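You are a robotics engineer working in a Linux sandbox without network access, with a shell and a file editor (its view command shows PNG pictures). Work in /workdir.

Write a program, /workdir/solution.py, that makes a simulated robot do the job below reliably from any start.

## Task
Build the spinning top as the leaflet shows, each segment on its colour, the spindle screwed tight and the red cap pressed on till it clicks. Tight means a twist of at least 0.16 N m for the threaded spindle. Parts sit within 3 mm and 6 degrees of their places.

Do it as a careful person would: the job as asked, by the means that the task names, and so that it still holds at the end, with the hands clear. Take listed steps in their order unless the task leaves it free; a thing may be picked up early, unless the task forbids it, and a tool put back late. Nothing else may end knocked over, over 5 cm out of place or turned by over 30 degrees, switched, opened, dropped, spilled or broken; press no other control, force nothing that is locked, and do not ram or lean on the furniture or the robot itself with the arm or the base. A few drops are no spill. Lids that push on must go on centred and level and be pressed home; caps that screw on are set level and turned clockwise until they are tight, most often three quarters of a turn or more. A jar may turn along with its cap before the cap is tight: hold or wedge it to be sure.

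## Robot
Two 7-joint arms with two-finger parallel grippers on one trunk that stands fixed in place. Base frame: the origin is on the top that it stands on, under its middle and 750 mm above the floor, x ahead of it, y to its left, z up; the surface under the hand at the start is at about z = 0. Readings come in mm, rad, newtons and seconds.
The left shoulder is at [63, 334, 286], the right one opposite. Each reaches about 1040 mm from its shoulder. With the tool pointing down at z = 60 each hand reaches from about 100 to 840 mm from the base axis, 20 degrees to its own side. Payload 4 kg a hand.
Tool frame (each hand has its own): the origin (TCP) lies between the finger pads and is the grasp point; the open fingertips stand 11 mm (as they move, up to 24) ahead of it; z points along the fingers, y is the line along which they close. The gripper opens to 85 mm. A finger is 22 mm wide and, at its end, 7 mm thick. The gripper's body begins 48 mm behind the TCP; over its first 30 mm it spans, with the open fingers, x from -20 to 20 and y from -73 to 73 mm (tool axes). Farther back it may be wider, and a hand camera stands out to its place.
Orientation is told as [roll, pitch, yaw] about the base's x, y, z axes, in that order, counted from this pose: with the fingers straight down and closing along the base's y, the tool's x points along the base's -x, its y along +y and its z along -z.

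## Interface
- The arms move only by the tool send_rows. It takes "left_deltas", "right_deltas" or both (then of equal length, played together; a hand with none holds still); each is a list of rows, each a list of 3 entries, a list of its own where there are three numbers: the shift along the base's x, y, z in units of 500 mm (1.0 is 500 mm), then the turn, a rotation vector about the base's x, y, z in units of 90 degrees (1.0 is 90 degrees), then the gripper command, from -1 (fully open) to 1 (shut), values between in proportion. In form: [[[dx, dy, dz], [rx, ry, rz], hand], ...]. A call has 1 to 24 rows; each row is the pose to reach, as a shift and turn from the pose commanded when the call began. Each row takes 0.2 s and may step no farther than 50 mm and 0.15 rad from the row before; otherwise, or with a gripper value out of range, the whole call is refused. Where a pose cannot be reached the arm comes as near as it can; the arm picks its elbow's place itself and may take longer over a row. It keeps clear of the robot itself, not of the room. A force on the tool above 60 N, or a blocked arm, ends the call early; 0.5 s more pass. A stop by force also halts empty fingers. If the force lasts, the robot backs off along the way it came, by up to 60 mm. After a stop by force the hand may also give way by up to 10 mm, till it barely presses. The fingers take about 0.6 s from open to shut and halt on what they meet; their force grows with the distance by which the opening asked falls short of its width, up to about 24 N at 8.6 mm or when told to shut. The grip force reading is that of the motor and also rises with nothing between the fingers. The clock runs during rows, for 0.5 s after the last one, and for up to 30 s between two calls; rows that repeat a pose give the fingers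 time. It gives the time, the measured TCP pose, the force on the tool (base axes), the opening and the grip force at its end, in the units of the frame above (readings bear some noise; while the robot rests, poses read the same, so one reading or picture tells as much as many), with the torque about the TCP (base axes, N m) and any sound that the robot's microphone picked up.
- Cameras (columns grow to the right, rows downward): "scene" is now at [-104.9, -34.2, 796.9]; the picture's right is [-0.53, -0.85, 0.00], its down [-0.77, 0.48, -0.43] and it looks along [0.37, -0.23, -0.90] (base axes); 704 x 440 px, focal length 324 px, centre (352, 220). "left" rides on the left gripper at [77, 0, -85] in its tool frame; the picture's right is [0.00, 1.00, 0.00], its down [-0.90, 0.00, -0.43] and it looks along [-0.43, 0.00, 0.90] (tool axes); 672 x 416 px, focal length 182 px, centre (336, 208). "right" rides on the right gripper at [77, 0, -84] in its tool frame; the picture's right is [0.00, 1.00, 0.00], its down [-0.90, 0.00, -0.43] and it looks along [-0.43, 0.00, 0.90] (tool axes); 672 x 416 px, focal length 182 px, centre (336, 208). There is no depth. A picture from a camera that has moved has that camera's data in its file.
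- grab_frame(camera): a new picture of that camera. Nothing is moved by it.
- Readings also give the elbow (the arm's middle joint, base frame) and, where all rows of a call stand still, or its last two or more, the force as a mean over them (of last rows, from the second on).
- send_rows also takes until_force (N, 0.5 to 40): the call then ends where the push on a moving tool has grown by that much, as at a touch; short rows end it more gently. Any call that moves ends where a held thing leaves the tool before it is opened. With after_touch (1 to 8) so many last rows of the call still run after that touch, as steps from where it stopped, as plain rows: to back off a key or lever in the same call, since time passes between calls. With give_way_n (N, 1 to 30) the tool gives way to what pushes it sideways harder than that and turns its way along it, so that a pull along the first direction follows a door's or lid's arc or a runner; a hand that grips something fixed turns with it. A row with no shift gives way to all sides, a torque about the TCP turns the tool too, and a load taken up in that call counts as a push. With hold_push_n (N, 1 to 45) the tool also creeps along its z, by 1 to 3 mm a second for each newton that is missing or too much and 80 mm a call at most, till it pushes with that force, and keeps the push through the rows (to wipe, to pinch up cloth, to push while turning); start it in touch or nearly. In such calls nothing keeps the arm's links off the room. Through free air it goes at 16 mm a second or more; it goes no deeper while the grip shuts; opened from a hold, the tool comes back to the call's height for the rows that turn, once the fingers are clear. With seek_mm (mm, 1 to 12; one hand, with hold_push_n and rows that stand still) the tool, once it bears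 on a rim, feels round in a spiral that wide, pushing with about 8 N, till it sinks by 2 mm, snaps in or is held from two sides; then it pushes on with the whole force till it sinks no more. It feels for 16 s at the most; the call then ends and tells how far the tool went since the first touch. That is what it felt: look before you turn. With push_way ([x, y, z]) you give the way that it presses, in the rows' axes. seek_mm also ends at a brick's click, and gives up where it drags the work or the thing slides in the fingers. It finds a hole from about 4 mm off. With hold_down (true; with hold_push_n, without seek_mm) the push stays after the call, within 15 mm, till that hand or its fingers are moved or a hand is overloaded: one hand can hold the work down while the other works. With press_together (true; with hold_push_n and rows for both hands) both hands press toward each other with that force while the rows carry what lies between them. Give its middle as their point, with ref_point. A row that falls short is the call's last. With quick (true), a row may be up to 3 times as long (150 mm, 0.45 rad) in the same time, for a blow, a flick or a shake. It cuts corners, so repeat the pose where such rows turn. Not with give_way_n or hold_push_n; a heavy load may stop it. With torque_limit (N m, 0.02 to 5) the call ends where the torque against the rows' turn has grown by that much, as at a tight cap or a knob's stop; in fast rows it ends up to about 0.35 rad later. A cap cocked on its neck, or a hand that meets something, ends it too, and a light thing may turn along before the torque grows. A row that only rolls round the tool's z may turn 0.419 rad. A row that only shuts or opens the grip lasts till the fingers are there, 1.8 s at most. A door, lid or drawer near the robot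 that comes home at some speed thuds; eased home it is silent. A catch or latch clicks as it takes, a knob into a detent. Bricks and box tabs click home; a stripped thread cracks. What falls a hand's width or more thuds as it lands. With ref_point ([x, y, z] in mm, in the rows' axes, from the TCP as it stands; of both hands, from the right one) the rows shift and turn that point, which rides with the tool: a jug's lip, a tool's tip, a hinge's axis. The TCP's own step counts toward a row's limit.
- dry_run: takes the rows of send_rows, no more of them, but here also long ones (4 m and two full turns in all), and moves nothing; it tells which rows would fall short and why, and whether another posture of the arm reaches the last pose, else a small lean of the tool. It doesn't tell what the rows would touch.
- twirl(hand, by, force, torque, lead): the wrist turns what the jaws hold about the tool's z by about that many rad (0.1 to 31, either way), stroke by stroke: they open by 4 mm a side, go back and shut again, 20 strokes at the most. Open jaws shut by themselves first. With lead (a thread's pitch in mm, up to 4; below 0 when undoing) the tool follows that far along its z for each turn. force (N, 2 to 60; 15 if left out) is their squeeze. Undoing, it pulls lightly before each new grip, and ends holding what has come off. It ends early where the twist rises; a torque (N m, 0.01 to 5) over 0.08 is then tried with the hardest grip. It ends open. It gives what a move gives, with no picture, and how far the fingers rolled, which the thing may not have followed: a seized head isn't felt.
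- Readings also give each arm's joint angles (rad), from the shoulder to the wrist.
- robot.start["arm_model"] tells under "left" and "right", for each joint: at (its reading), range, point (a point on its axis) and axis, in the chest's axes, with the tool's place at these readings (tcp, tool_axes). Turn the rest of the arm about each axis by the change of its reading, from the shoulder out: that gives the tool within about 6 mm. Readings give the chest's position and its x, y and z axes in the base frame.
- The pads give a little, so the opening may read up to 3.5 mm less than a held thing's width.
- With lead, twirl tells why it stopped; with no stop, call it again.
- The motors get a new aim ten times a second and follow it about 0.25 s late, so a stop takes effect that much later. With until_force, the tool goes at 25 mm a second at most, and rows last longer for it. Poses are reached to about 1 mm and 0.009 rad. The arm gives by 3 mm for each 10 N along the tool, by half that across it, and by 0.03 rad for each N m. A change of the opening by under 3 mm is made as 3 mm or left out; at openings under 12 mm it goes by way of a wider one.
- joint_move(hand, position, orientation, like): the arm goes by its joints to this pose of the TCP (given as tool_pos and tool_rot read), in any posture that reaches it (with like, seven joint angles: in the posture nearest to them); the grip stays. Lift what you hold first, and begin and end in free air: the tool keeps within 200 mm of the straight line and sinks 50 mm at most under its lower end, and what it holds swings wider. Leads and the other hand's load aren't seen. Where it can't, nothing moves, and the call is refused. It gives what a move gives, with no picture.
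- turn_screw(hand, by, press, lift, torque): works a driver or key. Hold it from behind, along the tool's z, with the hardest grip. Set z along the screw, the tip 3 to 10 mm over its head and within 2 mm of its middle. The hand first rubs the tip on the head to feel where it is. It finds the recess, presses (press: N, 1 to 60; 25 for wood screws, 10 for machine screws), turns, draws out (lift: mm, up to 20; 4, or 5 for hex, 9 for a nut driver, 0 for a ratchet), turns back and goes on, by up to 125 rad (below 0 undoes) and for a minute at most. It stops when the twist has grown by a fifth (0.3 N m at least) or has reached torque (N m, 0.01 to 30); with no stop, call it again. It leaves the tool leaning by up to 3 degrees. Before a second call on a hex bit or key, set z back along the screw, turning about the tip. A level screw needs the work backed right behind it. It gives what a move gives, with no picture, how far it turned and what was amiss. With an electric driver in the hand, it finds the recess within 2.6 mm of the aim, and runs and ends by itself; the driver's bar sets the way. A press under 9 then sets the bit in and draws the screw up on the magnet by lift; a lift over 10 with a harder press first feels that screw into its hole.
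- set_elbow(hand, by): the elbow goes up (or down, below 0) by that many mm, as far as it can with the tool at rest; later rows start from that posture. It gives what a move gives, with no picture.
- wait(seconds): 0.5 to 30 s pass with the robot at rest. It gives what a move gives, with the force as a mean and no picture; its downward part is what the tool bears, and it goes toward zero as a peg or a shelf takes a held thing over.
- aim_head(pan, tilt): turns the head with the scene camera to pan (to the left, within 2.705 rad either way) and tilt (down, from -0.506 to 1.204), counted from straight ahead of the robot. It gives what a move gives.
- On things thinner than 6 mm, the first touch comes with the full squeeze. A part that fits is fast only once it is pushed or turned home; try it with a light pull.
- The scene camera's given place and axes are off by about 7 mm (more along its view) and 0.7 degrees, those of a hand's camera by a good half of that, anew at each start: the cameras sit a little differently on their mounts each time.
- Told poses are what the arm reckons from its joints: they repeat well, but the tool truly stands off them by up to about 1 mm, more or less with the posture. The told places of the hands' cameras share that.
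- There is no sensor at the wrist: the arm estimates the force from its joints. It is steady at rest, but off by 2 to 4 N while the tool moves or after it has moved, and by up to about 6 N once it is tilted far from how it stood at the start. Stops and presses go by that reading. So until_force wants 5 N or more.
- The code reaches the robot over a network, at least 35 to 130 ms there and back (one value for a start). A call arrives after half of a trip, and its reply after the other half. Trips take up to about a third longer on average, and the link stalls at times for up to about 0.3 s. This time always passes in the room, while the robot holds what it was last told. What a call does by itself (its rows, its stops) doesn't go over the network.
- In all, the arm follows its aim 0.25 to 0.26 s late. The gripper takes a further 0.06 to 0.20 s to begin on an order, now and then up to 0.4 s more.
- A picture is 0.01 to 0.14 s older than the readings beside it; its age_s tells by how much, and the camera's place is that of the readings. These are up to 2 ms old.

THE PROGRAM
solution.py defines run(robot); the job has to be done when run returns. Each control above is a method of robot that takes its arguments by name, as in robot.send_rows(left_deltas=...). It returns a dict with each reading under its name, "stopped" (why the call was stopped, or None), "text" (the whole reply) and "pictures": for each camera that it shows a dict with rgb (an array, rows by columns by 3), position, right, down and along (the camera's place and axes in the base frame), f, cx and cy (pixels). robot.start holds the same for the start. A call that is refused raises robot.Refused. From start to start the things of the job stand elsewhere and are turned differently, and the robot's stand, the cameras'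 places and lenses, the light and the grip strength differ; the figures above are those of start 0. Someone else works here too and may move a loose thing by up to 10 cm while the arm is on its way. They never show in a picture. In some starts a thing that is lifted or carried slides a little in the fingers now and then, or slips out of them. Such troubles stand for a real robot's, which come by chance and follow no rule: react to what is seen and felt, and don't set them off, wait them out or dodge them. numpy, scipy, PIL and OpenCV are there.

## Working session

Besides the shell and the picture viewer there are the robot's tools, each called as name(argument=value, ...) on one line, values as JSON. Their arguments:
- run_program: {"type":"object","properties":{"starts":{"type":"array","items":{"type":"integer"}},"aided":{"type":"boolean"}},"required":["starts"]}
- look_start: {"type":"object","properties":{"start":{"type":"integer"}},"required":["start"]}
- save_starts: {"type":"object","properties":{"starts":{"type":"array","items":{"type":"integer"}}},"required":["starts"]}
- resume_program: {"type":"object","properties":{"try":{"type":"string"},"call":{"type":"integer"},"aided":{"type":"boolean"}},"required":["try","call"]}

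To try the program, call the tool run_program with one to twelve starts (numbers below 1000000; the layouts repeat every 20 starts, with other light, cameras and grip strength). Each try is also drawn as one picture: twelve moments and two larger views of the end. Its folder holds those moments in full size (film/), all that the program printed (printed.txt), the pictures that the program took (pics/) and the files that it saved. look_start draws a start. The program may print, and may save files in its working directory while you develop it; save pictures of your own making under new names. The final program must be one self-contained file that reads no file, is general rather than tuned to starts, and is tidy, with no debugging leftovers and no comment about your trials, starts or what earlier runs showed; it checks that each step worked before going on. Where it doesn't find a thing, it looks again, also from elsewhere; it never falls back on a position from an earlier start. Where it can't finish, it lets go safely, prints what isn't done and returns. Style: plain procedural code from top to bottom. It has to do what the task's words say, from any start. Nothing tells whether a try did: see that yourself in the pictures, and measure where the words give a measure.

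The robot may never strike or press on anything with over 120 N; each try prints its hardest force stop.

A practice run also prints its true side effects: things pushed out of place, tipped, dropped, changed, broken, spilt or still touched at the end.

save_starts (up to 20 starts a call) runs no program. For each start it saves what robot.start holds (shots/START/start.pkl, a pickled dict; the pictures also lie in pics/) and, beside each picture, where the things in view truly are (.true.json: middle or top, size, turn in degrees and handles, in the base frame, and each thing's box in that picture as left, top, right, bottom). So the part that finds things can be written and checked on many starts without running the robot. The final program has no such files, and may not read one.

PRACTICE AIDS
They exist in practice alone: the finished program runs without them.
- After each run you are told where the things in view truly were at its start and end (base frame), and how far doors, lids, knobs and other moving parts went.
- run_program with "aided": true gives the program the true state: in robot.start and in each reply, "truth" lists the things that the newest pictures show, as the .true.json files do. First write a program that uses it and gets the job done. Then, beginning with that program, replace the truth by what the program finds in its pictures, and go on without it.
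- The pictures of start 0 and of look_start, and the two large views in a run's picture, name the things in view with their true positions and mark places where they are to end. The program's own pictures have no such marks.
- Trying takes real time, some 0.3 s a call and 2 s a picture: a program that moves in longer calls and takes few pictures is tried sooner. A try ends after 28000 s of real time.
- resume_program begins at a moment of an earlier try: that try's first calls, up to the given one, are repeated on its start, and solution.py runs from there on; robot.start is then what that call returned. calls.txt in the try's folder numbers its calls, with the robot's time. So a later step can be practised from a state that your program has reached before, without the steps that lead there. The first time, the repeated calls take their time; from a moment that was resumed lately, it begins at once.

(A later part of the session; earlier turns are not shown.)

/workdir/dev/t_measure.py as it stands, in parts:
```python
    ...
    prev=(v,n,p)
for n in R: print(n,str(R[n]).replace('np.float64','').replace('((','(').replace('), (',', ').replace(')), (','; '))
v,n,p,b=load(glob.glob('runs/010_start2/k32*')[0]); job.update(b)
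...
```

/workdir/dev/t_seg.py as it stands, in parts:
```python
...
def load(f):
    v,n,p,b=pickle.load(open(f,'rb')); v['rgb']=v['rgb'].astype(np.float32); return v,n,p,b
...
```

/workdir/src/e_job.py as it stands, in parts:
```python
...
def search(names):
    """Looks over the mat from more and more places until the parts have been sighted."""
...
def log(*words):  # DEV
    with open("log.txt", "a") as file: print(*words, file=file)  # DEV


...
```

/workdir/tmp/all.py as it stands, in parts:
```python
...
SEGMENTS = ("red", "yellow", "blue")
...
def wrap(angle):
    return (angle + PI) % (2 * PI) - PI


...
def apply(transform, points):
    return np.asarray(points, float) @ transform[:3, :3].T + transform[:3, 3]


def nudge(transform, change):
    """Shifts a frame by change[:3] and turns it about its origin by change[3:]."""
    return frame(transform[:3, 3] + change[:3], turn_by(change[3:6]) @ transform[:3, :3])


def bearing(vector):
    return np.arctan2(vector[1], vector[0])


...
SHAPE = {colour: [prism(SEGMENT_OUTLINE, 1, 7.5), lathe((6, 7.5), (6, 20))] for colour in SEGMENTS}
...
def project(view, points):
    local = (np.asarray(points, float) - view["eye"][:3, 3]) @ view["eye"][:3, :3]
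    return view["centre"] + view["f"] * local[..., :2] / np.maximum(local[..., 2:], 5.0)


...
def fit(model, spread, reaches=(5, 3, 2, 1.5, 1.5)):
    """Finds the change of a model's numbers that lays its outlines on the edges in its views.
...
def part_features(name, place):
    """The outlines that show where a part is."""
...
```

```bash
cd /workdir; echo == 5;  grep -v "^    >" runs/016_start5/log.txt | sed -e 's/np.float64//g' | cut -c1-200 | grep -n -B14 -A40 "left the tool" | head -80; echo == 6;  grep -v "^    >" runs/016_start6/log.txt | sed -e 's/np.float64//g' | cut -c1-200 | grep -B22 -A12 "spindle does not go"
```

```text
== 5
1-calibrated left [ 1.4  -1.76  6.07] [ 0.17 -0.16 -0.12] [293.   109.85   0.06] -90.02 0.94 47.3
2-calibrated right [-2.68  3.91  0.39] [-0.21 -0.02  0.07] [294.83 110.31  -0.01] -89.71 0.94 85.1
3-search ('ballast', 'red', 'yellow', 'blue', 'lid', 'spindle', 'sleeve', 'cap') {'lid': [374.0, -50.0], 'sleeve': [249.0, -152.0], 'spindle': [144.0, 94.0], 'red': [253.0, 315.0], 'cap': [364.0, -174.0
4-plan ballast left 30 0 fit [379.56, 275.74, 34.4, 0.47, 0.0]
5-  measure ballast [([379.16, 275.09, 0.0], -3, 0, 0.8), ([379.18, 275.09, 0.0], -3, 0, 0.78)] 102.2 ('TRUE', [379.0, 275.0, 13.0], -48.0, 0)
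6-  closer [ 0.05 -0.34] 0.56 ('TRUE', [379.0, 275.0, 13.0], -48.0, 0)
7-  gripped 18.7 22.6 [-0.2  1.7  1.6]
8-  held [-0.04 -0.22 34.92] [-179.8    0.  -149.7] 0.65 [-0.17  0.08 34.92] ('TRUE', [-0.1, 0.4, -0.0], 0, -45.1)
9:SETBACK the left arm was stopped: stopped in row 4 (left hand): the held thing left the tool; the commanded pose is now the measured one 112.9
10-  lost [366.8  233.8   95.1    0.76  -0.01] ('TRUE', [381.0, 268.0, 13.0], -46.0, 0)
11-plan ballast left 75 0 fit [380.65, 269.33, 34.4, 1.31, 0.0]
12-  measure ballast [([380.79, 267.83, 0.0], -6, 0, 0.65), ([380.73, 267.9, 0.0], 0, 0, 0.65)] 132.1 ('TRUE', [381.0, 268.0, 13.0], -46.0, 0)
13-  closer [-0.36 -0.21] 0.63 ('TRUE', [381.0, 268.0, 13.0], -46.0, 0)
14-  gripped 18.7 22.7 [0.1 1.3 2. ]
15-  held [-0.37  0.02 33.83] [-179.9   -0.2 -105.1] 0.59 [-0.27  0.38 33.83] ('TRUE', [-0.3, -0.1, 0.0], 0, -46.0)
16-  hold 18.7 [ 0.   -0.06 -0.54] [0. 0. 0.] 0.59 145.3 ('TRUE', [0.3, -0.2, -0.2], 0, -45.8)
17-  hold 18.7 [ 0.33 -0.17 -0.09] [0.  1.8 0.3] 0.57 145.3 ('TRUE', [0.3, -0.2, -0.2], 0, -45.8)
18-  over [-0.46  0.42 68.11] 148.0
19-  down [292.82 110.35  55.07] [0.8 0.3 0.9] True 18.7 153.8
20-  after [-0.62  0.69  0.  ] 0.77 ('TRUE', [293.0, 110.0, 68.0], 14.0, 0)
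21-plan red right 0 0 fit [251.91, 316.51, 34.0, -2.63, 0.0]
22-  measure red [([254.01, 314.62, 0.0], -143, 0, 1.0), ([254.0, 314.63, 0.0], -143, 0, 1.0)] 177.8 ('TRUE', [249.0, 312.0, 10.0], -143.0, 0)
23-  closer [-0.27 -0.46] 0.79 ('TRUE', [249.0, 312.0, 10.0], -143.0, 0)
24-  gripped 12.1 22.8 [-0.2  0.1 -1.2]
25-  held [-2.05  0.39 34.05] [-179.9    0.3  179.6] 0.72 [-1.74 -0.72 34.06] ('TRUE', [-1.2, -1.3, 0.5], 0, -0.2)
26-  hold 12.1 [0.   0.08 0.03] [0.  0.  0.1] 0.88 192.4 ('TRUE', [-0.1, -1.9, 0.5], 0, -0.2)
27-  hold 12.1 [-0.6   0.12  1.05] [0.  0.8 0.1] 0.88 192.4 ('TRUE', [-0.1, -1.9, 0.5], 0, -0.2)
28-  over [-0.44 -0.18 20.05] 195.2
29-  down [293.92  84.02  64.34] [-0.2  2.3 -2.8] True 12.1 197.7
30-  after [ 0.05 -1.83  0.  ] 0.6 ('TRUE', [293.0, 81.0, 74.0], -90.0, 0)
31-plan yellow left 180 0 fit [407.61, 398.24, 34.0, 1.16, 0.0]
32-  measure yellow [([407.11, 394.62, 0.0], -120, 0, 1.0), ([407.11, 394.63, 0.0], -120, 0, 1.0)] 218.3 ('TRUE', [405.0, 391.0, 10.0], -120.0, 0)
33-  closer [-1.59  0.24] 0.75 ('TRUE', [405.0, 391.0, 10.0], -120.0, 0)
34-  gripped 12.1 22.9 [-0.1  1.7  0.6]
35-  held [ 1.14  2.17 34.75] [179.8   0.3   0.5] 0.81 [ 0.34 -0.49 34.76] ('TRUE', [-0.7, -1.8, 0.5], 0, 0.5)
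36-  hold 12.1 [ 0.   -0.01  1.44] [0.  0.  1.8] 0.41 234.7 ('TRUE', [-0.8, -2.3, 0.4], 0, 0.7)
37-  hold 12.1 [ 0.24 -0.66 -0.21] [ 0.  -6.7  1.6] 0.63 234.7 ('TRUE', [-0.8, -2.3, 0.4], 0, 0.7)
38-  over [-0.49  0.12 19.69] 238.3
39-  down [315.95 122.11  63.56] [-0.7  0.6  1. ] True 12.1 240.9
40-  after [-0.36 -0.09  0.  ] 0.89 ('TRUE', [318.0, 126.0, 74.0], 30.0, 0)
41-plan blue left 270 -20 move [267.57, 468.23, 36.28, 3.68, -0.35]
42-  measure blue [([259.9, 458.39, 0.0], -52, 0, 1.0), ([259.9, 458.4, 0.0], -52, 0, 1.0)] 258.8 ('TRUE', [263.0, 455.0, 10.0], -52.0, 0)
43-  closer [-0.47 -0.11] 0.81 ('TRUE', [263.0, 455.0, 10.0], -52.0, 0)
44-  gripped 12.1 23.1 [-0.3  1.2  0.9]
45-  held [ 4.99 -0.85 36.8 ] [-160.3    0.    89.9] 0.85 [ 5.38 -0.69 36.66] ('TRUE', [1.1, 0.2, 0.1], 0, -0.1)
46-  aside [337.22 528.19  35.52   3.67  -0.35]
47-  hold 12.1 [ 0.   -0.03  0.09] [0.  0.  0.2] 0.86 270.3 ('TRUE', [1.5, -0.4, -0.3], 0, 0.1)
48-  hold 12.1 [-0.37 -0.05  0.7 ] [ 0.  -0.1  0.2] 0.85 270.3 ('TRUE', [1.5, -0.4, -0.3], 0, 0.1)
49-  down [0.28 0.21 0.98] [0.8 1.7 5.9] False
== 6
  down [-0.09 -0.34 -0.68] [ 2.  -0.9  1.4] False
plan spindle right 0 0 fit [540.02, -140.14, 27.52, -4.46, 0.0]
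  measure spindle [([538.77, -137.62, 0.0], -255, 0, 0.94), ([538.76, -137.63, 0.0], 3, 0, 0.92)] 415.3 ('TRUE', [539.0, -138.0, 33.0], -86.0, 0)
  closer [0.14 0.1 ] 0.95 ('TRUE', [539.0, -138.0, 33.0], -86.0, 0)
  gripped 26.4 23.8 [-0.8  0.6  0.7]
  held [-2.36 -0.52 27.12] [-179.9   -0.2  179.8] 0.63 [-1.47 -0.14 27.11] ('TRUE', [1.6, -0.6, -0.0], 0, 169.3)
  hold 26.4 [ 0.   -0.14  3.25] [0. 0. 0.] 0.77 430.2 ('TRUE', [1.7, 0.3, 2.6], 0, 168.1)
  hold 26.4 [ 0.86 -0.18  1.15] [ 0. -2.  0.] 0.73 430.2 ('TRUE', [1.7, 0.3, 2.6], 0, 168.1)
  over [-0.38 -0.32 19.67] 431.8
  down [290.77  58.67 114.88] [ 0.1 -0.9  1. ] True 26.4 433.5
  hold 26.4 [ 0.   -0.12  4.45] [0. 0. 0.] 0.68 433.5 ('TRUE', [1.7, 0.4, 3.6], 0, 168.2)
  hold 26.4 [ 1.85 -0.17  2.48] [ 0.  -0.9 -0. ] 0.67 433.5 ('TRUE', [1.7, 0.4, 3.6], 0, 168.2)
  down [290.77  58.67 114.88] [-0.1 -0.9  0.9] True 26.4 434.7
  hold 26.4 [ 0.   -0.11  4.42] [0. 0. 0.] 0.66 434.7 ('TRUE', [1.7, 0.4, 3.5], 0, 168.2)
  hold 26.4 [ 1.99 -0.15  2.54] [ 0.  -0.2  0. ] 0.58 434.7 ('TRUE', [1.7, 0.4, 3.5], 0, 168.2)
  seek None
  down [290.79  59.01 114.68] [ 0.2 -5.4  9.4] False 26.4 451.9
  hold 26.4 [ 0.   -0.04  4.24] [0. 0. 0.] 0.66 451.9 ('TRUE', [1.4, 0.4, 3.2], 0, 167.3)
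  hold 26.4 [ 1.57 -0.07  2.64] [ 0.  -0.4 -0. ] 0.6 451.9 ('TRUE', [1.4, 0.4, 3.2], 0, 167.3)
  down [290.64  59.39 114.08] [ 1.8 -1.7  0. ] True 26.4 453.1
  hold 26.4 [ 0.   -0.02  3.24] [ 0.  0. -0.] 0.64 453.1 ('TRUE', [2.0, 0.4, 1.7], 0, 167.3)
  hold 26.4 [ 3.47 -0.06  0.35] [0.  0.4 0.1] 0.66 453.1 ('TRUE', [2.0, 0.4, 1.7], 0, 167.3)
SETBACK the spindle does not go down into its seat 453.1
  aside [257.55 210.56  27.15   0.     0.  ]
  hold 26.4 [ 0.   -0.09  1.47] [0. 0. 0.] 0.56 462.6 ('TRUE', [0.1, 0.3, 2.3], 1, 168.1)
  hold 26.4 [-0.1  -0.33  1.16] [ 0.  -4.5 -1.5] 0.81 462.6 ('TRUE', [0.1, 0.3, 2.3], 1, 168.1)
  down [0.35 0.14 2.85] [1.1 0.1 1.4] True
plan spindle right 0 0 fit [260.31, 210.17, 27.52, -0.0, 0.0]
  measure spindle [([259.65, 209.84, 0.0], 0, 0, 0.9), ([259.71, 209.87, 0.0], -3, 0, 0.89)] 499.0 ('TRUE', [260.0, 211.0, 33.0], 168.0, 0)
  closer [0.28 0.2 ] 0.98 ('TRUE', [260.0, 211.0, 33.0], 168.0, 0)
  gripped 26.4 23.5 [-0.4  0.4  1.4]
  held [-1.7  -0.57 27.76] [-179.9    0.   179.9] 0.7 [-0.81 -0.12 27.76] ('TRUE', [0.7, 0.5, -0.0], 0, 168.1)
  hold 26.4 [ 0.   -0.04  0.6 ] [ 0.  0. -0.] 0.71 513.7 ('TRUE', [1.9, 0.4, -0.4], 0, 168.3)
  hold 26.4 [-1.35 -0.11  2.21] [ 0.  -2.5  0.1] 0.92 513.7 ('TRUE', [1.9, 0.4, -0.4], 0, 168.3)
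  over [-0.51  0.05 19.62] 514.6
```

```bash
cd /workdir; grep -v "^    >" runs/016_start5/log.txt | sed -e 's/np.float64//g' | cut -c1-200 | sed -n 50,72p; python3 dev/kept.py 2>&1 | tail -3; cat dev/kept.py; cat dev/lib.py; cat dev/ed.py; cat dev/build.sh; ls runs/016_start2 | head -40 | tr '\n' ' '
```

```text
plan blue left 0 0 fit [330.14, 525.36, 34.0, -1.05, 0.0]
  measure blue [([331.33, 524.78, 0.0], -60, 0, 1.0), ([331.33, 524.78, 0.0], -60, 0, 1.0)] 283.8 ('TRUE', [333.0, 521.0, 10.0], -60.0, 0)
  closer [ 0.16 -0.29] 1.0 ('TRUE', [333.0, 521.0, 10.0], -60.0, 0)
  gripped 12.1 22.8 [1.  0.7 0. ]
  held [ 0.17 -0.24 33.62] [179.5   0.1 179.9] 0.97 [ 0.    0.05 33.62] ('TRUE', [0.6, -0.2, 0.5], 0, 0.3)
  hold 12.1 [ 0.   -0.03  0.08] [0.  0.  0.2] 0.86 300.9 ('TRUE', [0.9, -0.1, -0.1], 1, 0.3)
  hold 12.1 [-0.69 -0.04  1.12] [0.  0.3 0.2] 0.9 300.9 ('TRUE', [0.9, -0.1, -0.1], 1, 0.3)
  over [ 0.3   0.38 20.32] 303.5
  down [271.56 122.84  72.28] [1.8 0.7 0.8] True 12.1 305.6
  hold 12.1 [ 0.   -0.11  3.65] [0. 0. 1.] 0.33 305.6 ('TRUE', [1.1, 0.3, -0.3], 2, 7.3)
  hold 12.1 [2.48 0.25 0.39] [ 0.  -1.4 -0.1] 0.52 305.6 ('TRUE', [1.1, 0.3, -0.3], 2, 7.3)
  down [271.66 122.64  72.18] [0.9 0.3 1.3] True 12.1 307.0
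  hold 12.1 [ 0.   -0.06  3.32] [0.  0.  0.7] 0.31 307.0 ('TRUE', [0.8, 0.3, -0.3], 2, 7.3)
  hold 12.1 [2.3  0.19 0.21] [ 0.  -1.  -0.4] 0.51 307.0 ('TRUE', [0.8, 0.3, -0.3], 2, 7.3)
  seek stopped in row 2 (left hand): it sank and bears again, or is held from two sides; the commanded pose is now the measured one
  down [270.81 120.94  67.02] [1.6 1.4 2. ] True 12.1 315.9
  hold 12.1 [0.   0.09 1.05] [ 0.  0. -1.] 0.3 315.9 ('TRUE', [0.9, 0.4, -0.5], 5, 7.3)
  hold 12.1 [ 2.06 -0.83 -4.2 ] [ 0.  -3.1 -4.6] 0.64 315.9 ('TRUE', [0.9, 0.4, -0.5], 5, 7.3)
  down [270.8  120.85  66.93] [1.2 1.6 2.2] True 12.1 317.3
  hold 12.1 [0.   0.12 1.16] [ 0.  0. -1.] 0.33 317.3 ('TRUE', [0.6, 0.4, -0.8], 5, 7.3)
  hold 12.1 [ 1.11  0.02 -1.72] [ 0.  -1.9 -3.6] 0.55 317.3 ('TRUE', [0.6, 0.4, -0.8], 5, 7.3)
SETBACK the blue does not go down into its seat 317.3
  aside [225.82 -35.06  33.18   6.02   0.03]
    run=sys.argv[1]; pat=sys.argv[2] if len(sys.argv)>2 else ''; half=int(sys.argv[3]) if len(sys.argv)>3 else 75; size=int(sys.argv[4]) if len(sys.argv)>4 else 300
        ~~~~~~~~^^^
IndexError: list index out of range
exec(open('/workdir/dev/lib.py').read())
# kept.py <run glob e.g. 010_start12> <regex> half size
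run=sys.argv[1]; pat=sys.argv[2] if len(sys.argv)>2 else ''; half=int(sys.argv[3]) if len(sys.argv)>3 else 75; size=int(sys.argv[4]) if len(sys.argv)>4 else 300
import re
ims=[]
for r in run.split(','):
  for f in sorted(glob.glob(f'runs/{r}/k*.pkl')):
    if not re.search(pat,f.split('/')[-1]): continue
    v,n,p,b=pickle.load(open(f,'rb')); v['rgb']=v['rgb'].astype(np.float32)
    if 'after' in f and p[2,3]<1: p=frame(UP*SEAT_Z[n])@p
    im=draw(v,part_features(n,p),middle_of(n,p),half,size); cv2.putText(im,f.split('/')[-2][2:]+' '+f.split('/')[-1][:-4],(4,14),0,.4,(255,255,0)); ims.append(im)
print(len(ims))
sheet(ims[:40],'tmp/a.png',max(1,1400//size))
import sys,json,pickle,time,glob
exec(''.join(open(f'/workdir/src/{n}.py').read() for n in('a_geometry','b_vision','c_plan','d_motion')))
np.set_printoptions(precision=2,suppress=True,linewidth=200)
from PIL import Image
def draw(view,feats,P,half=40,out=400):
    u,v=project(view,P); s=out/(2*half)
    M=np.array([[s,0,out/2-s*u],[0,s,out/2-s*v]])
    im=np.clip(cv2.warpAffine(view['rgb'],M,(out,out),flags=cv2.INTER_CUBIC)*1.3,0,255).astype(np.uint8)
    for a,b,share,spots,normals,w,kind in edge_samples(view,feats):
        for p in spots: cv2.circle(im,(int(round(p[0]*s+M[0,2])),int(round(p[1]*s+M[1,2]))),1,(255,0,255),-1)
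    return im
def sheet(ims,path,cols=4):
    ims=list(ims)
    while len(ims)%cols: ims.append(np.zeros_like(ims[0]))
    Image.fromarray(np.vstack([np.hstack(ims[i:i+cols]) for i in range(0,len(ims),cols)])).save(path)
def pic_view(path,mount=np.zeros(6)):
    j=json.load(open(path.replace('.png','.json'))); rgb=np.array(Image.open(path).convert('RGB')).astype(np.float32)
    told=frame(j['position'],np.stack([j[k] for k in('right','down','along')],1))
    cam=path.split('_')[-1][:-4]
    return mounted({'rgb':rgb,'told':told,'f':j['f'],'camera':cam,'centre':np.array([j['cx'],j['cy']])-.5,'arms':[],'fingers':[]},np.array(mount,float))

def offline(s):
    d=pickle.load(open(f'/workdir/shots/{s}/start.pkl','rb')); job.clear()
    job.update({'reading':d,'arm model':d['arm_model'],'mount':{c:np.zeros(6) for c in('scene','left','right')},'body':{},'top':116})
    job['tool in camera']={h:np.linalg.inv(told_frame(d['pictures'][h]))@tool_frame(h) for h in HANDS}
    return d
def sub(p,a,b,cnt=1):
    p='/workdir/src/'+{'G':'a_geometry','V':'b_vision','P':'c_plan','M':'d_motion','J':'e_job'}[p]+'.py'
    s=open(p).read()
    assert a in s,(p,a)
    open(p,'w').write(s.replace(a,b,cnt))
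def between(p,a,b,new):
    p='/workdir/src/'+{'G':'a_geometry','V':'b_vision','P':'c_plan','M':'d_motion','J':'e_job'}[p]+'.py'
    s=open(p).read(); i=s.index(a); j=s.index(b,i) if b else len(s)
    open(p,'w').write(s[:i]+new+s[j:])
#!/bin/bash
# dev/build.sh [final]
cd /workdir
for f in a_geometry b_vision c_plan d_motion e_job; do cat src/$f.py; [ $f != e_job ] && echo; done > tmp/all.py
if [ "$1" = final ]; then grep -v '# DEV$' tmp/all.py | cat -s | python3 -c "
import sys,re
s=sys.stdin.read()
s=re.sub(r'\n\n(def |class |# ---)',r'\n\n\n\1',s); s=re.sub(r'(# ---[^\n]*\n(?:#[^\n]*\n)*)\n\n',r'\1\n',s)
sys.stdout.write(s)" > solution.py; else cp tmp/all.py solution.py; fi
python3 -c "import ast;ast.parse(open('/workdir/solution.py').read())" && wc -l solution.py
calls.txt film film.png k01_ballast_measure.pkl k02_ballast_measure.pkl k03_ballast_grip.pkl k04_ballast_lost.pkl k05_ballast_measure.pkl k06_ballast_measure.pkl k07_ballast_grip.pkl k08_ballast_hold.pkl k09_ballast_hold.pkl k10_ballast_hold.pkl k11_ballast_hold.pkl k12_ballast_hold.pkl k13_ballast_hold.pkl k14_ballast_measure.pkl k15_ballast_measure.pkl k16_ballast_grip.pkl k17_ballast_hold.pkl k18_ballast_hold.pkl k19_ballast_hold.pkl k20_ballast_after.pkl k21_red_measure.pkl k22_red_measure.pkl k23_red_grip.pkl k24_red_hold.pkl k25_red_after.pkl k26_yellow_measure.pkl k27_yellow_measure.pkl k28_yellow_grip.pkl k29_yellow_hold.pkl k30_yellow_measure.pkl k31_yellow_measure.pkl k32_yellow_grip.pkl k33_yellow_hold.pkl k34_yellow_after.pkl k35_blue_measure.pkl k36_blue_measure.pkl k37_blue_grip.pkl 
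```

```bash
cd /workdir; ls runs/016_start5 | grep -E "blue|red_after|yellow_after" | tr '\n' ' '; python3 dev/kept.py 016_start5 'blue_hold|red_after|yellow_after' 110 460
```

```text
k14_red_after.pkl k19_yellow_after.pkl k20_blue_measure.pkl k21_blue_measure.pkl k22_blue_grip.pkl k23_blue_hold.pkl k24_blue_measure.pkl k25_blue_measure.pkl k26_blue_grip.pkl k27_blue_hold.pkl k28_blue_hold.pkl k29_blue_hold.pkl k30_blue_hold.pkl k31_blue_hold.pkl k32_blue_hold.pkl k33_blue_measure.pkl k34_blue_measure.pkl k35_blue_measure.pkl k36_blue_grip.pkl k37_blue_hold.pkl k38_blue_after.pkl 10
```

View /workdir/tmp/a.png

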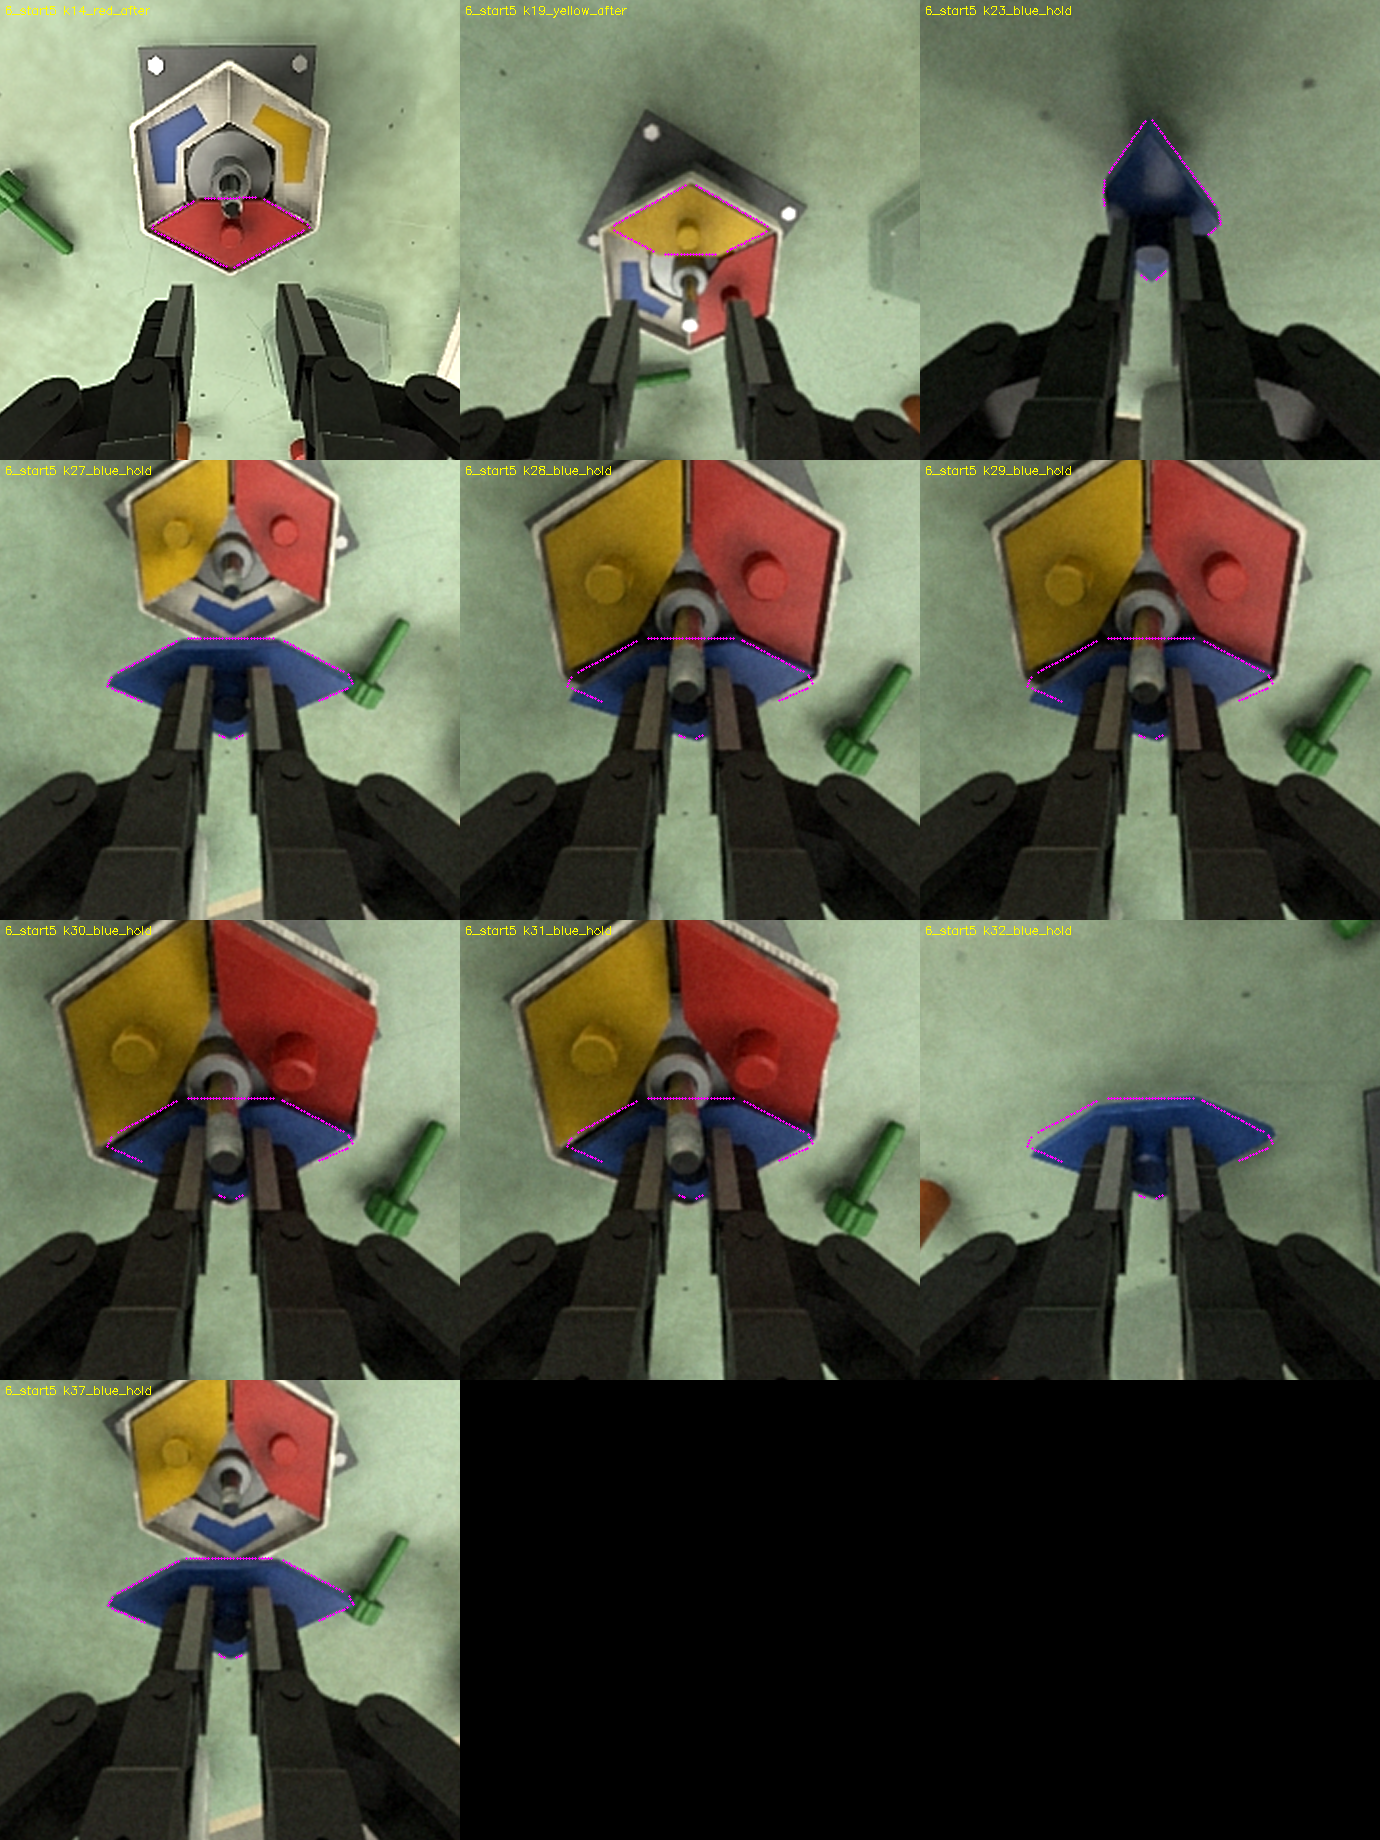

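```bash
cd /workdir; cat > dev/t_hold.py <<'E'
exec(open('/workdir/dev/lib.py').read())
import re
def truth_of(v,n,p,b):
    pts=np.vstack(SHAPE[n]); mid=apply(p,(pts.min(0)+pts.max(0))/2)
    ts=[t for t in b.get('truth') or () if ('segment' if n in SEGMENTS else n) in t['name']]
    if not ts: return None
    t=min(ts,key=lambda t:np.linalg.norm(t['centre']-mid))
    return ((t['centre']-mid)@v['tool'][:3,:3]).round(1), t['tilt'], round(float(np.degrees(wrap(np.radians(t['yaw'])-bearing(p[:3,0])))),1)
def slide(view,name,held):
    tool=view['tool']
    def attempt(start,spread,reaches):
        ch,q=fit(lambda c:[(view,part_features(name,tool@nudge(start,c)))],spread,reaches)
        return nudge(start,ch),q
    _,q0=attempt(held,(0.3,0.3,0.3,0,0,0.005),(2,1.5))
    turnable=name in SEGMENTS+('lid',)
    starts=[(0,0,z,0,0,0) for z in (0,5,10,-5)]+[(0,0,0,0,0,a) for a in (-0.12,0.12)]*turnable
    fits=[attempt(nudge(held,np.array(s,float)),(1,0.3,4,0,0.03,0.08*turnable),(4,3,2,1.5)) for s in starts]
    best,q1=max(fits,key=lambda f:f[1])
    pts=np.vstack([f[0] for f in part_features(name,np.eye(4))])
    d=np.linalg.norm(project(view,apply(tool@best,pts))-project(view,apply(tool@held,pts)),axis=1)
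    return q0,q1,d.max(),best
if __name__=='__main__':
  for r in sys.argv[1].split(','):
    for f in sorted(glob.glob(f'runs/{r}/k*_hold.pkl')):
        v,n,p,b=pickle.load(open(f,'rb')); v['rgb']=v['rgb'].astype(np.float32)
        if len(sys.argv)>2 and not re.search(sys.argv[2],n): continue
        held=np.linalg.inv(v['tool'])@p
        q0,q1,d,best=slide(v,n,held)
        print(f[5:-9].ljust(24),'q %.2f %.2f d %.1f'%(q0,q1,d),(best-held)[:3,3].round(1),np.degrees(Rotation.from_matrix(best[:3,:3]@held[:3,:3].T).as_rotvec()).round(0),truth_of(v,n,p,b))
E
time python3 dev/t_hold.py '016_start[0-7]' 'ballast|lid|spindle' | sort -t_ -k3,3 -s | cut -c5-120
```

```text
start2/k11_ballast   q 0.05 0.58 d 9.5 [-0.   0.1  9.4] [ 0. -0. -0.] (array([-1.1,  1.7, 11.8]), 1, -149.2)
start2/k08_ballast   q 0.06 0.66 d 10.5 [-0.6  0.  11.2] [-0. -0. -0.] (array([-0.6,  1.5, 11.6]), 0, -148.7)
start2/k12_ballast   q 0.09 0.58 d 9.5 [-0.2  0.1  9.5] [-0. -1.  0.] (array([-1.4,  1.6, 11.4]), 0, -149.2)
start2/k09_ballast   q 0.12 0.61 d 9.9 [-0.4  0.1 10.4] [ 0. -0. -0.] (array([-1.1,  1.7, 11.6]), 0, -148.8)
start2/k13_ballast   q 0.13 0.92 d 10.5 [ 0.2  0.2 10.2] [ 0. -0.  0.] (array([-1.4,  1. , 10.7]), 1, -149.6)
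start2/k10_ballast   q 0.14 0.56 d 9.8 [-0.2  0.1  9.8] [ 0. -1. -0.] (array([-1. ,  1.6, 11.6]), 0, -148.7)
start7/k04_ballast   q 0.45 0.48 d 1.0 [-0.5  0.1 -0.1] [0. 0. 0.] (array([ 1.4,  0.8, -0.3]), 0, -178.5)
start2/k17_ballast   q 0.48 0.57 d 0.6 [-0.1  0.1 -0.5] [ 0. -0. -0.] (array([-0.9,  1.7, -0.5]), 0, 105.3)
start2/k18_ballast   q 0.51 0.55 d 0.5 [-0.2  0.1  0.3] [0. 1. 0.] (array([-0.7,  0.7, -0.3]), 0, 105.3)
start4/k04_ballast   q 0.52 0.56 d 0.6 [-0.3  0.2  0.4] [-0.  1. -0.] (array([ 0.8,  1.4, -0.6]), 0, 11.9)
start0/k04_ballast   q 0.53 0.57 d 0.5 [-0.3 -0.1  0.8] [-0.  1.  0.] (array([-0.1, -0.4,  0.2]), 0, 7.8)
start2/k19_ballast   q 0.53 0.63 d 0.6 [ 0.3  0.1 -0.8] [0. 0. 0.] (array([-0.9,  0.6, -0.3]), 0, 105.3)
start5/k08_ballast   q 0.54 0.62 d 0.6 [-0.2 -0.1  0.2] [ 0.  1. -0.] (array([ 0.3, -0.2, -0.2]), 0, -45.8)
start3/k04_ballast   q 0.58 0.62 d 0.6 [-0.1 -0.1  0.7] [0. 1. 0.] (array([ 0. ,  0.3, -0.4]), 0, -80.2)
start6/k04_ballast   q 0.61 0.62 d 0.4 [-0.4 -0.1  0.5] [-0.  0.  0.] (array([1.7, 0.6, 0.3]), 0, 115.2)
start1/k07_ballast   q 0.64 0.71 d 1.1 [ 0.3  0.1 -1.4] [ 0. -0.  0.] (array([1.2, 0.6, 0. ]), 0, -95.3)
start4/k25_lid       q 0.52 0.63 d 0.5 [-0.1 -0.1  0.3] [0. 1. 0.] (array([-0.5,  0.4,  0.3]), 0, 120.9)
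start6/k25_lid       q 0.65 0.77 d 1.0 [-0.1  0.2  0.1] [-0.  1. -1.] (array([ 1.2,  1.2, -0.1]), 0, -59.9)
start5/k42_lid       q 0.65 0.78 d 1.3 [-0.5 -0.2  1.2] [ 0.  1. -1.] (array([-0.3, -2.4, -0.4]), 0, -0.2)
start6/k26_lid       q 0.65 0.81 d 0.9 [-0.1  0.2  0.2] [-0.  1. -0.] (array([ 1.6,  0.5, -0.1]), 0, -59.9)
start3/k28_lid       q 0.69 0.70 d 0.6 [-0.2 -0.1  1.1] [ 0.  1. -0.] (array([ 1.7, -0.2, -0.7]), 0, -59.7)
start6/k24_lid       q 0.71 0.78 d 1.0 [-0.1  0.3  0.2] [-0.  1. -1.] (array([ 0.8,  0.8, -0.2]), 1, -59.8)
start1/k29_lid       q 0.75 0.84 d 0.6 [-0.4 -0.1  1.2] [0. 1. 0.] (array([0. , 0.9, 0.2]), 0, -60.2)
start0/k28_lid       q 0.80 0.91 d 0.9 [-0.5  0.1  1.7] [-0.  1. -0.] (array([ 0.4, -1.1,  0.4]), 0, 119.9)
start7/k30_lid       q 0.83 0.84 d 0.4 [-0.1 -0.   0.7] [-0.  1.  0.] (array([ 1.9, -0.4, -0.4]), 0, 120.5)
start0/k29_lid       q 0.84 0.96 d 0.8 [-0.4  0.1  1.6] [ 0.  1. -0.] (array([ 0.9, -0.9,  0.2]), 0, 119.9)
start7/k29_lid       q 0.85 0.85 d 1.3 [-0.2 -0.   0.6] [-0.  1. -3.] (array([ 1.7, -0.4, -0.3]), 0, 120.5)
start7/k28_lid       q 0.85 0.88 d 0.4 [-0.4 -0.   1. ] [-0.  1.  0.] (array([ 1.1, -0.6, -0.4]), 0, 120.5)
start0/k30_lid       q 0.91 0.96 d 0.8 [-0.2  0.1  1.2] [-0.  1. -0.] (array([ 0.8, -0.9,  0.2]), 0, 119.9)
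start2/k43_lid       q 0.97 0.97 d 1.9 [-0.1  0.2  0.1] [0. 1. 3.] (array([-0.1,  1.9, -0.3]), 0, -59.9)
start6/k35_spindle   q 0.24 1.00 d 3.9 [ 0.2 -0.  -4. ] [-0. -0. -0.] (array([ 1.2, -0.6, -0.7]), 5, 169.2)
start2/k48_spindle   q 0.25 0.92 d 4.4 [ 0.  -0.2 -4.4] [-0. -0. -0.] (array([-1.4,  0.1,  0.7]), 2, 169.6)
start6/k39_spindle   q 0.35 0.97 d 11.5 [-0.8 -0.1  5.1] [0. 0. 0.] (array([1.7, 0.3, 2.6]), 0, 168.1)
start6/k40_spindle   q 0.39 0.68 d 11.2 [ 0.3 -0.1  4.2] [ 0. -0.  0.] (array([1.7, 0.4, 3.6]), 0, 168.2)
start6/k41_spindle   q 0.39 0.69 d 11.7 [-0.1 -0.1  4.7] [ 0. -0.  0.] (array([1.7, 0.4, 3.5]), 0, 168.2)
start6/k42_spindle   q 0.40 0.68 d 11.3 [-0.1 -0.   4.5] [ 0. -0.  0.] (array([1.4, 0.4, 3.2]), 0, 167.3)
start6/k44_spindle   q 0.43 0.70 d 8.1 [-1. -0.  4.] [0. 0. 0.] (array([0.1, 0.3, 2.3]), 1, 168.1)
start6/k43_spindle   q 0.46 0.63 d 8.5 [ 0.2 -0.   3.2] [ 0. -0.  0.] (array([2. , 0.4, 1.7]), 0, 167.3)
start5/k53_spindle   q 0.50 0.63 d 0.9 [-0.3 -0.   0.6] [-0.  0.  0.] (array([ 0.8, -2. , -0.6]), 3, -169.3)
start5/k52_spindle   q 0.53 0.58 d 2.1 [-0.6  0.   1.3] [-0.  0. -0.] (array([ 1.2, -2.1, -0.6]), 3, -169.3)
start5/k51_spindle   q 0.57 0.77 d 2.9 [-0.6  0.   1.7] [-0.  0.  0.] (array([-0.6, -2.2, -0.5]), 1, -169.3)
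start2/k52_spindle   q 0.63 0.72 d 2.0 [-0.6  0.1  1.2] [-0.  0.  0.] (array([-1.3,  0.7, -0.5]), 0, 168.0)
start3/k41_spindle   q 0.71 0.82 d 2.1 [-0.5 -0.   1. ] [ 0. -0.  0.] (array([ 2. ,  0.1, -0.1]), 0, 169.0)
start6/k48_spindle   q 0.74 0.91 d 3.7 [-0.8 -0.1  1.9] [ 0.  0. -0.] (array([ 1.9,  0.4, -0.4]), 0, 168.3)
start1/k38_spindle   q 0.75 0.79 d 1.7 [-0.3  0.   0.5] [ 0. -0. -0.] (array([1.6, 1.1, 0.2]), 0, -173.9)
start4/k39_spindle   q 0.77 0.70 d 1.8 [-0.6 -0.   1.2] [0. 0. 0.] (array([ 0. ,  1.6, -0. ]), 0, 169.3)
start0/k35_spindle   q 0.77 0.83 d 1.7 [-1.1  0.1  2.5] [-0.  0. -0.] (array([ 1. , -0.2, -0.4]), 1, 169.3)
start5/k47_spindle   q 0.77 0.89 d 0.7 [ 0.1 -0.  -0.8] [-0. -0. -0.] (array([ 0.5, -0.2, -2.3]), 0, -179.0)
start0/k39_spindle   q 0.77 0.96 d 0.8 [-0.9 -0.1  0.6] [-0.  0.  0.] (array([ 0.8,  0.2, -0.9]), 0, 169.1)
start3/k33_spindle   q 0.78 0.90 d 1.5 [ 0.6 -0.2 -2.3] [-0.  0.  0.] (array([-0. ,  0.1, -0.1]), 99, -129.7)
start4/k35_spindle   q 0.78 1.00 d 2.7 [ 0.5  0.1 -3.3] [ 0. -1. -0.] (array([-0.1,  0.3, -1.6]), 1, 169.5)
start7/k43_spindle   q 0.80 0.88 d 2.1 [-0.6 -0.1  1.2] [-0. -0.  0.] (array([1.5, 0.3, 0.3]), 0, -169.4)
start3/k37_spindle   q 0.81 0.84 d 0.3 [-0.2 -0.   0.6] [0. 0. 0.] (array([ 0.4,  0.1, -1.8]), 1, 169.1)
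start6/k31_spindle   q 0.83 0.85 d 1.9 [ 1.1 -0.2 -0.4] [ 0. -1. -0.] (array([ 0.9, -1.1,  0.7]), 96, -118.4)
start7/k39_spindle   q 0.86 0.91 d 0.3 [ 0.3 -0.  -0.3] [-0.  0. -0.] (array([ 0.6, -0.9,  1.2]), 1, -169.0)
start4/k31_spindle   q 0.87 0.89 d 1.1 [ 0.6  0.1 -1.8] [-0.  0. -0.] (array([ 2.5,  1.4, -1.6]), 99, -128.8)
start1/k34_spindle   q 0.87 0.92 d 0.6 [ 0.1 -0.1 -0.7] [-0. -0. -0.] (array([-1.2, -0.5, -1.6]), 1, -174.0)
start7/k35_spindle   q 0.94 0.94 d 0.2 [0. 0. 0.] [ 0. -0. -0.] (array([ 1.2,  0.9, -0.3]), 100, 145.7)
real	0m3.252s
user	0m3.190s
sys	0m0.088s
```

```bash
cd /workdir; python3 - <<'E'
import re,glob,collections
c=collections.Counter(); n=collections.Counter()
for f in sorted(glob.glob('runs/016_start*/log.txt')):
    for l in open(f):
        if l.startswith('plan'): name=l.split()[1]
        if l.startswith('  over'): n[name]+=1
        if l.startswith('  seek'): c[name]+=1; print(f[9:15],name,l.strip()[:110])
print(n,c)
E
grep -A6 "over" runs/016_start7/log.txt | grep -v "^    >" | sed -n '/lid/,$p' | head -0; for s in 0 6 7; do grep -v "^    >" runs/016_start$s/log.txt | sed -e 's/np.float64//g' | grep -A22 "plan lid.*fit" | grep -E "held|over|down|seek" | cut -c1-170 | head -8; done; grep -v "^    >" runs/016_start6/log.txt | sed -e 's/np.float64//g' | grep -B5 -A3 "left the tool" | cut -c1-200; grep -B3 -A3 "no travel" runs/016_start*/log.txt | grep "no travel" | cut -c1-200
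```

```text
start0 lid seek stopped in row 2 (right hand): it sank and bears again, or is held from two sides; the commanded pose is 
start2 ballast seek stopped in row 2 (right hand): it sank and bears again, or is held from two sides; the commanded pose is 
start2 ballast seek stopped in row 2 (right hand): it sank and bears again, or is held from two sides; the commanded pose is 
start5 blue seek stopped in row 2 (left hand): it sank and bears again, or is held from two sides; the commanded pose is n
start5 spindle seek None
start6 lid seek stopped in row 2 (right hand): it sank and bears again, or is held from two sides; the commanded pose is 
start6 spindle seek None
start7 lid seek stopped in row 2 (left hand): it sank and bears again, or is held from two sides; the commanded pose is n
Counter({'cap': 13, 'ballast': 9, 'blue': 9, 'spindle': 9, 'red': 8, 'yellow': 8, 'lid': 8, 'sleeve': 8}) Counter({'lid': 3, 'ballast': 2, 'spindle': 2, 'blue': 1})
  held [-2.13 -1.56 47.75] [-179.8   -0.2 -118.4] 0.42 [-1.18 -0.26 47.74] ('TRUE', [-0.7, 1.2, -0.0], 0, 120.6)
  over [-0.25 -0.09 56.26] 302.5
  down [ 294.06 -191.27   96.95] [ 0.1 -0.2 -0.2] True 25.1 305.4
  down [ 294.21 -191.35   96.94] [-0.4 -0.4  0.2] True 25.1 306.6
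  seek stopped in row 2 (right hand): it sank and bears again, or is held from two sides; the commanded pose is now the measured one
  down [ 291.11 -189.43   67.66] [-0.1 -0.8  0.7] True 25.1 313.4
  held [21.01 -1.24 53.31] [ 178.2  -39.9 -179.4] 0.84 [20.89 -0.85 53.11] ('TRUE', [0.3, -0.6, 0.3], 100, -131.1)
  held [-2.07 -1.41 47.31] [179.8  -0.2 -62.9] 0.49 [-1.25  0.33 47.3 ] ('TRUE', [1.1, 0.3, -0.0], 0, -62.3)
  over [ 0.55 -0.4  55.57] 294.0
  down [293.    59.59  97.09] [-0.2 -0.6  1.9] True 25.1 296.9
  down [293.1   59.69  97.09] [ 0.  -0.4  1.6] True 25.1 298.1
  seek stopped in row 2 (right hand): it sank and bears again, or is held from two sides; the commanded pose is now the measured one
  down [290.17  60.66  67.98] [-0.5 -0.8  1.1] True 25.1 304.3
  held [32.54  0.43 10.52] [  1.  -79.9  -1.7] 0.76 [32.75 -0.18 10.52] ('TRUE', [0.8, -0.8, -0.1], 99, -126.9)
  held [ 0.45  0.86 47.22] [-179.9   -0.2 -179.5] 0.7 [ 0.7   0.26 47.22] ('TRUE', [1.9, -0.3, -0.0], 0, 120.6)
  over [-0.14 -0.46 56.3 ] 398.4
  down [243.42  60.1   96.68] [ 0.4 -0.1  0.4] True 24.9 401.3
  down [243.14  60.35  96.68] [-0.5  0.1  0.2] True 24.9 402.7
  seek stopped in row 2 (left hand): it sank and bears again, or is held from two sides; the commanded pose is now the measured one
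  down [241.36  60.23  67.78] [-0.6 -0.8  0.9] True 24.9 408.7
  held [32.82 -0.49 10.48] [ -0.1 -79.8   0.1] 0.91 [33.16  0.95 10.48] ('TRUE', [1.1, 1.1, -0.1], 100, 144.0)
plan sleeve left 0 0 fit [326.32, -170.68, 38.25, 0.0, 0.0]
  measure sleeve [([324.74, -167.29, 0.0], -6, 0, 0.95), ([324.78, -167.29, 0.0], 0, 0, 0.95)] 793.2 ('TRUE', [325.0, -168.0, 19.0], -144.0, 0)
  closer [ 0.07 -0.01] 0.95 ('TRUE', [325.0, -168.0, 19.0], -144.0, 0)
  gripped 21.7 24.1 [ 0.9 -0.5  1.8]
  held [-0.86  0.4  37.88] [179.7  -0.3 179.7] 1.0 [-0.62 -0.43 37.87] ('TRUE', [0.0, -0.5, -0.0], 0, -144.0)
SETBACK the left arm was stopped: stopped in row 10 (left hand): the held thing left the tool; the commanded pose is now the measured one 802.5
  lost [351.4   16.8  152.9    0.65  -0.  ] ('TRUE', [439.0, -67.0, 11.0], -116.0, 90)
plan sleeve right 75 0 fit [415.34, -107.87, 38.25, 1.31, 0.0]
  measure sleeve [([402.3, -100.19, 11.0], -25, 90, 0.78)] 822.8 ('TRUE', [420.0, -108.0, 11.0], -116.0, 90)
runs/016_start2/log.txt:  no travel right [187.8  351.1   64.7   -2.71  -0.  ] [315.1   22.88 164.54   0.22  -0.  ] [18.46 15.34]
runs/016_start3/log.txt:  no travel left [269.6  536.4  380.1   -2.37  -0.  ] [ 20.48   6.75 270.     1.44   0.  ] [119.25 -21.83]
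runs/016_start3/log.txt:  no travel right [ 270.6  -537.    380.1    -3.92   -0.  ] [ 20.48  -6.75 270.     4.84   0.  ] [137.65 -21.75]
runs/016_start3/log.txt:  no travel left [270.3  537.5  380.2   -2.36  -0.  ] [ 20.48   6.75 270.     1.44   0.  ] [117.7  -21.83]
runs/016_start3/log.txt:  no travel right [ 270.   -536.5   380.1    -3.92    0.  ] [ 20.48  -6.75 270.     4.84   0.  ] [137.65 -21.75]
runs/016_start5/log.txt:  no travel left [269.9  536.9  380.5   -2.36  -0.  ] [ 20.48   6.75 270.     1.44   0.  ] [135.47 -21.8 ]
runs/016_start5/log.txt:  no travel right [ 270.5  -536.6   379.7    -3.91    0.  ] [ 20.48  -6.75 270.     4.84   0.  ] [135.23 -18.81]
runs/016_start5/log.txt:  no travel left [270.6  537.2  380.1   -2.36   0.  ] [ 20.48   6.75 270.     1.44   0.  ] [135.44 -21.8 ]
runs/016_start5/log.txt:  no travel right [ 270.6  -537.8   380.2    -3.92    0.  ] [ 20.48  -6.75 270.     4.84   0.  ] [135.73 -18.81]
runs/016_start6/log.txt:  no travel right [ 270.3  -536.5   379.9    -3.91    0.  ] [ 54.72 185.27  97.02   0.62   0.  ] [137.38  29.39]
runs/016_start6/log.txt:  no travel right [ 270.3  -536.5   379.9    -3.91    0.  ] [ 54.72 185.27  97.02   0.89   0.  ] [137.38  31.4 ]
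runs/016_start6/log.txt:  no travel right [ 269.7  -536.7   380.1    -3.92   -0.  ] [ 57.45 185.26  97.02   0.62   0.  ] [137.66  28.4 ]
runs/016_start6/log.txt:  no travel right [ 269.7  -536.7   380.1    -3.92   -0.  ] [ 57.45 185.26  97.02   0.89   0.  ] [137.66  31.48]
runs/016_start6/log.txt:  no travel right [ 269.8  -536.7   380.1    -3.92   -0.  ] [ 57.45 185.26  97.02   0.36   0.  ] [137.66  17.56]
runs/016_start6/log.txt:  no travel left [267.5  540.6  380.6   -2.34  -0.04] [ 20.48   6.75 270.     1.44   0.  ] [ 75.46 -18.82]
runs/016_start6/log.txt:  no travel right [ 269.9  -537.1   380.4    -3.91   -0.  ] [ 20.48  -6.75 270.     4.84   0.  ] [137.96 -21.8 ]
runs/016_start6/log.txt:  no travel left [267.4  540.   379.8   -2.33  -0.03] [ 20.48   6.75 270.     1.44   0.  ] [ 76.14 -18.82]
runs/016_start6/log.txt:  no travel right [ 270.5  -536.6   380.5    -3.91    0.01] [ 20.48  -6.75 270.     4.84   0.  ] [138.03 -21.8 ]
runs/016_start7/log.txt:  no travel left [391.7  428.8  119.9   -2.87  -0.52] [365.4  420.24 104.     0.79   0.  ] [72.72 59.12]
runs/016_start7/log.txt:  no travel left [267.6  540.5  379.7   -2.33  -0.04] [ 20.48   6.75 270.     1.44   0.  ] [ 59.15 -21.82]
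```

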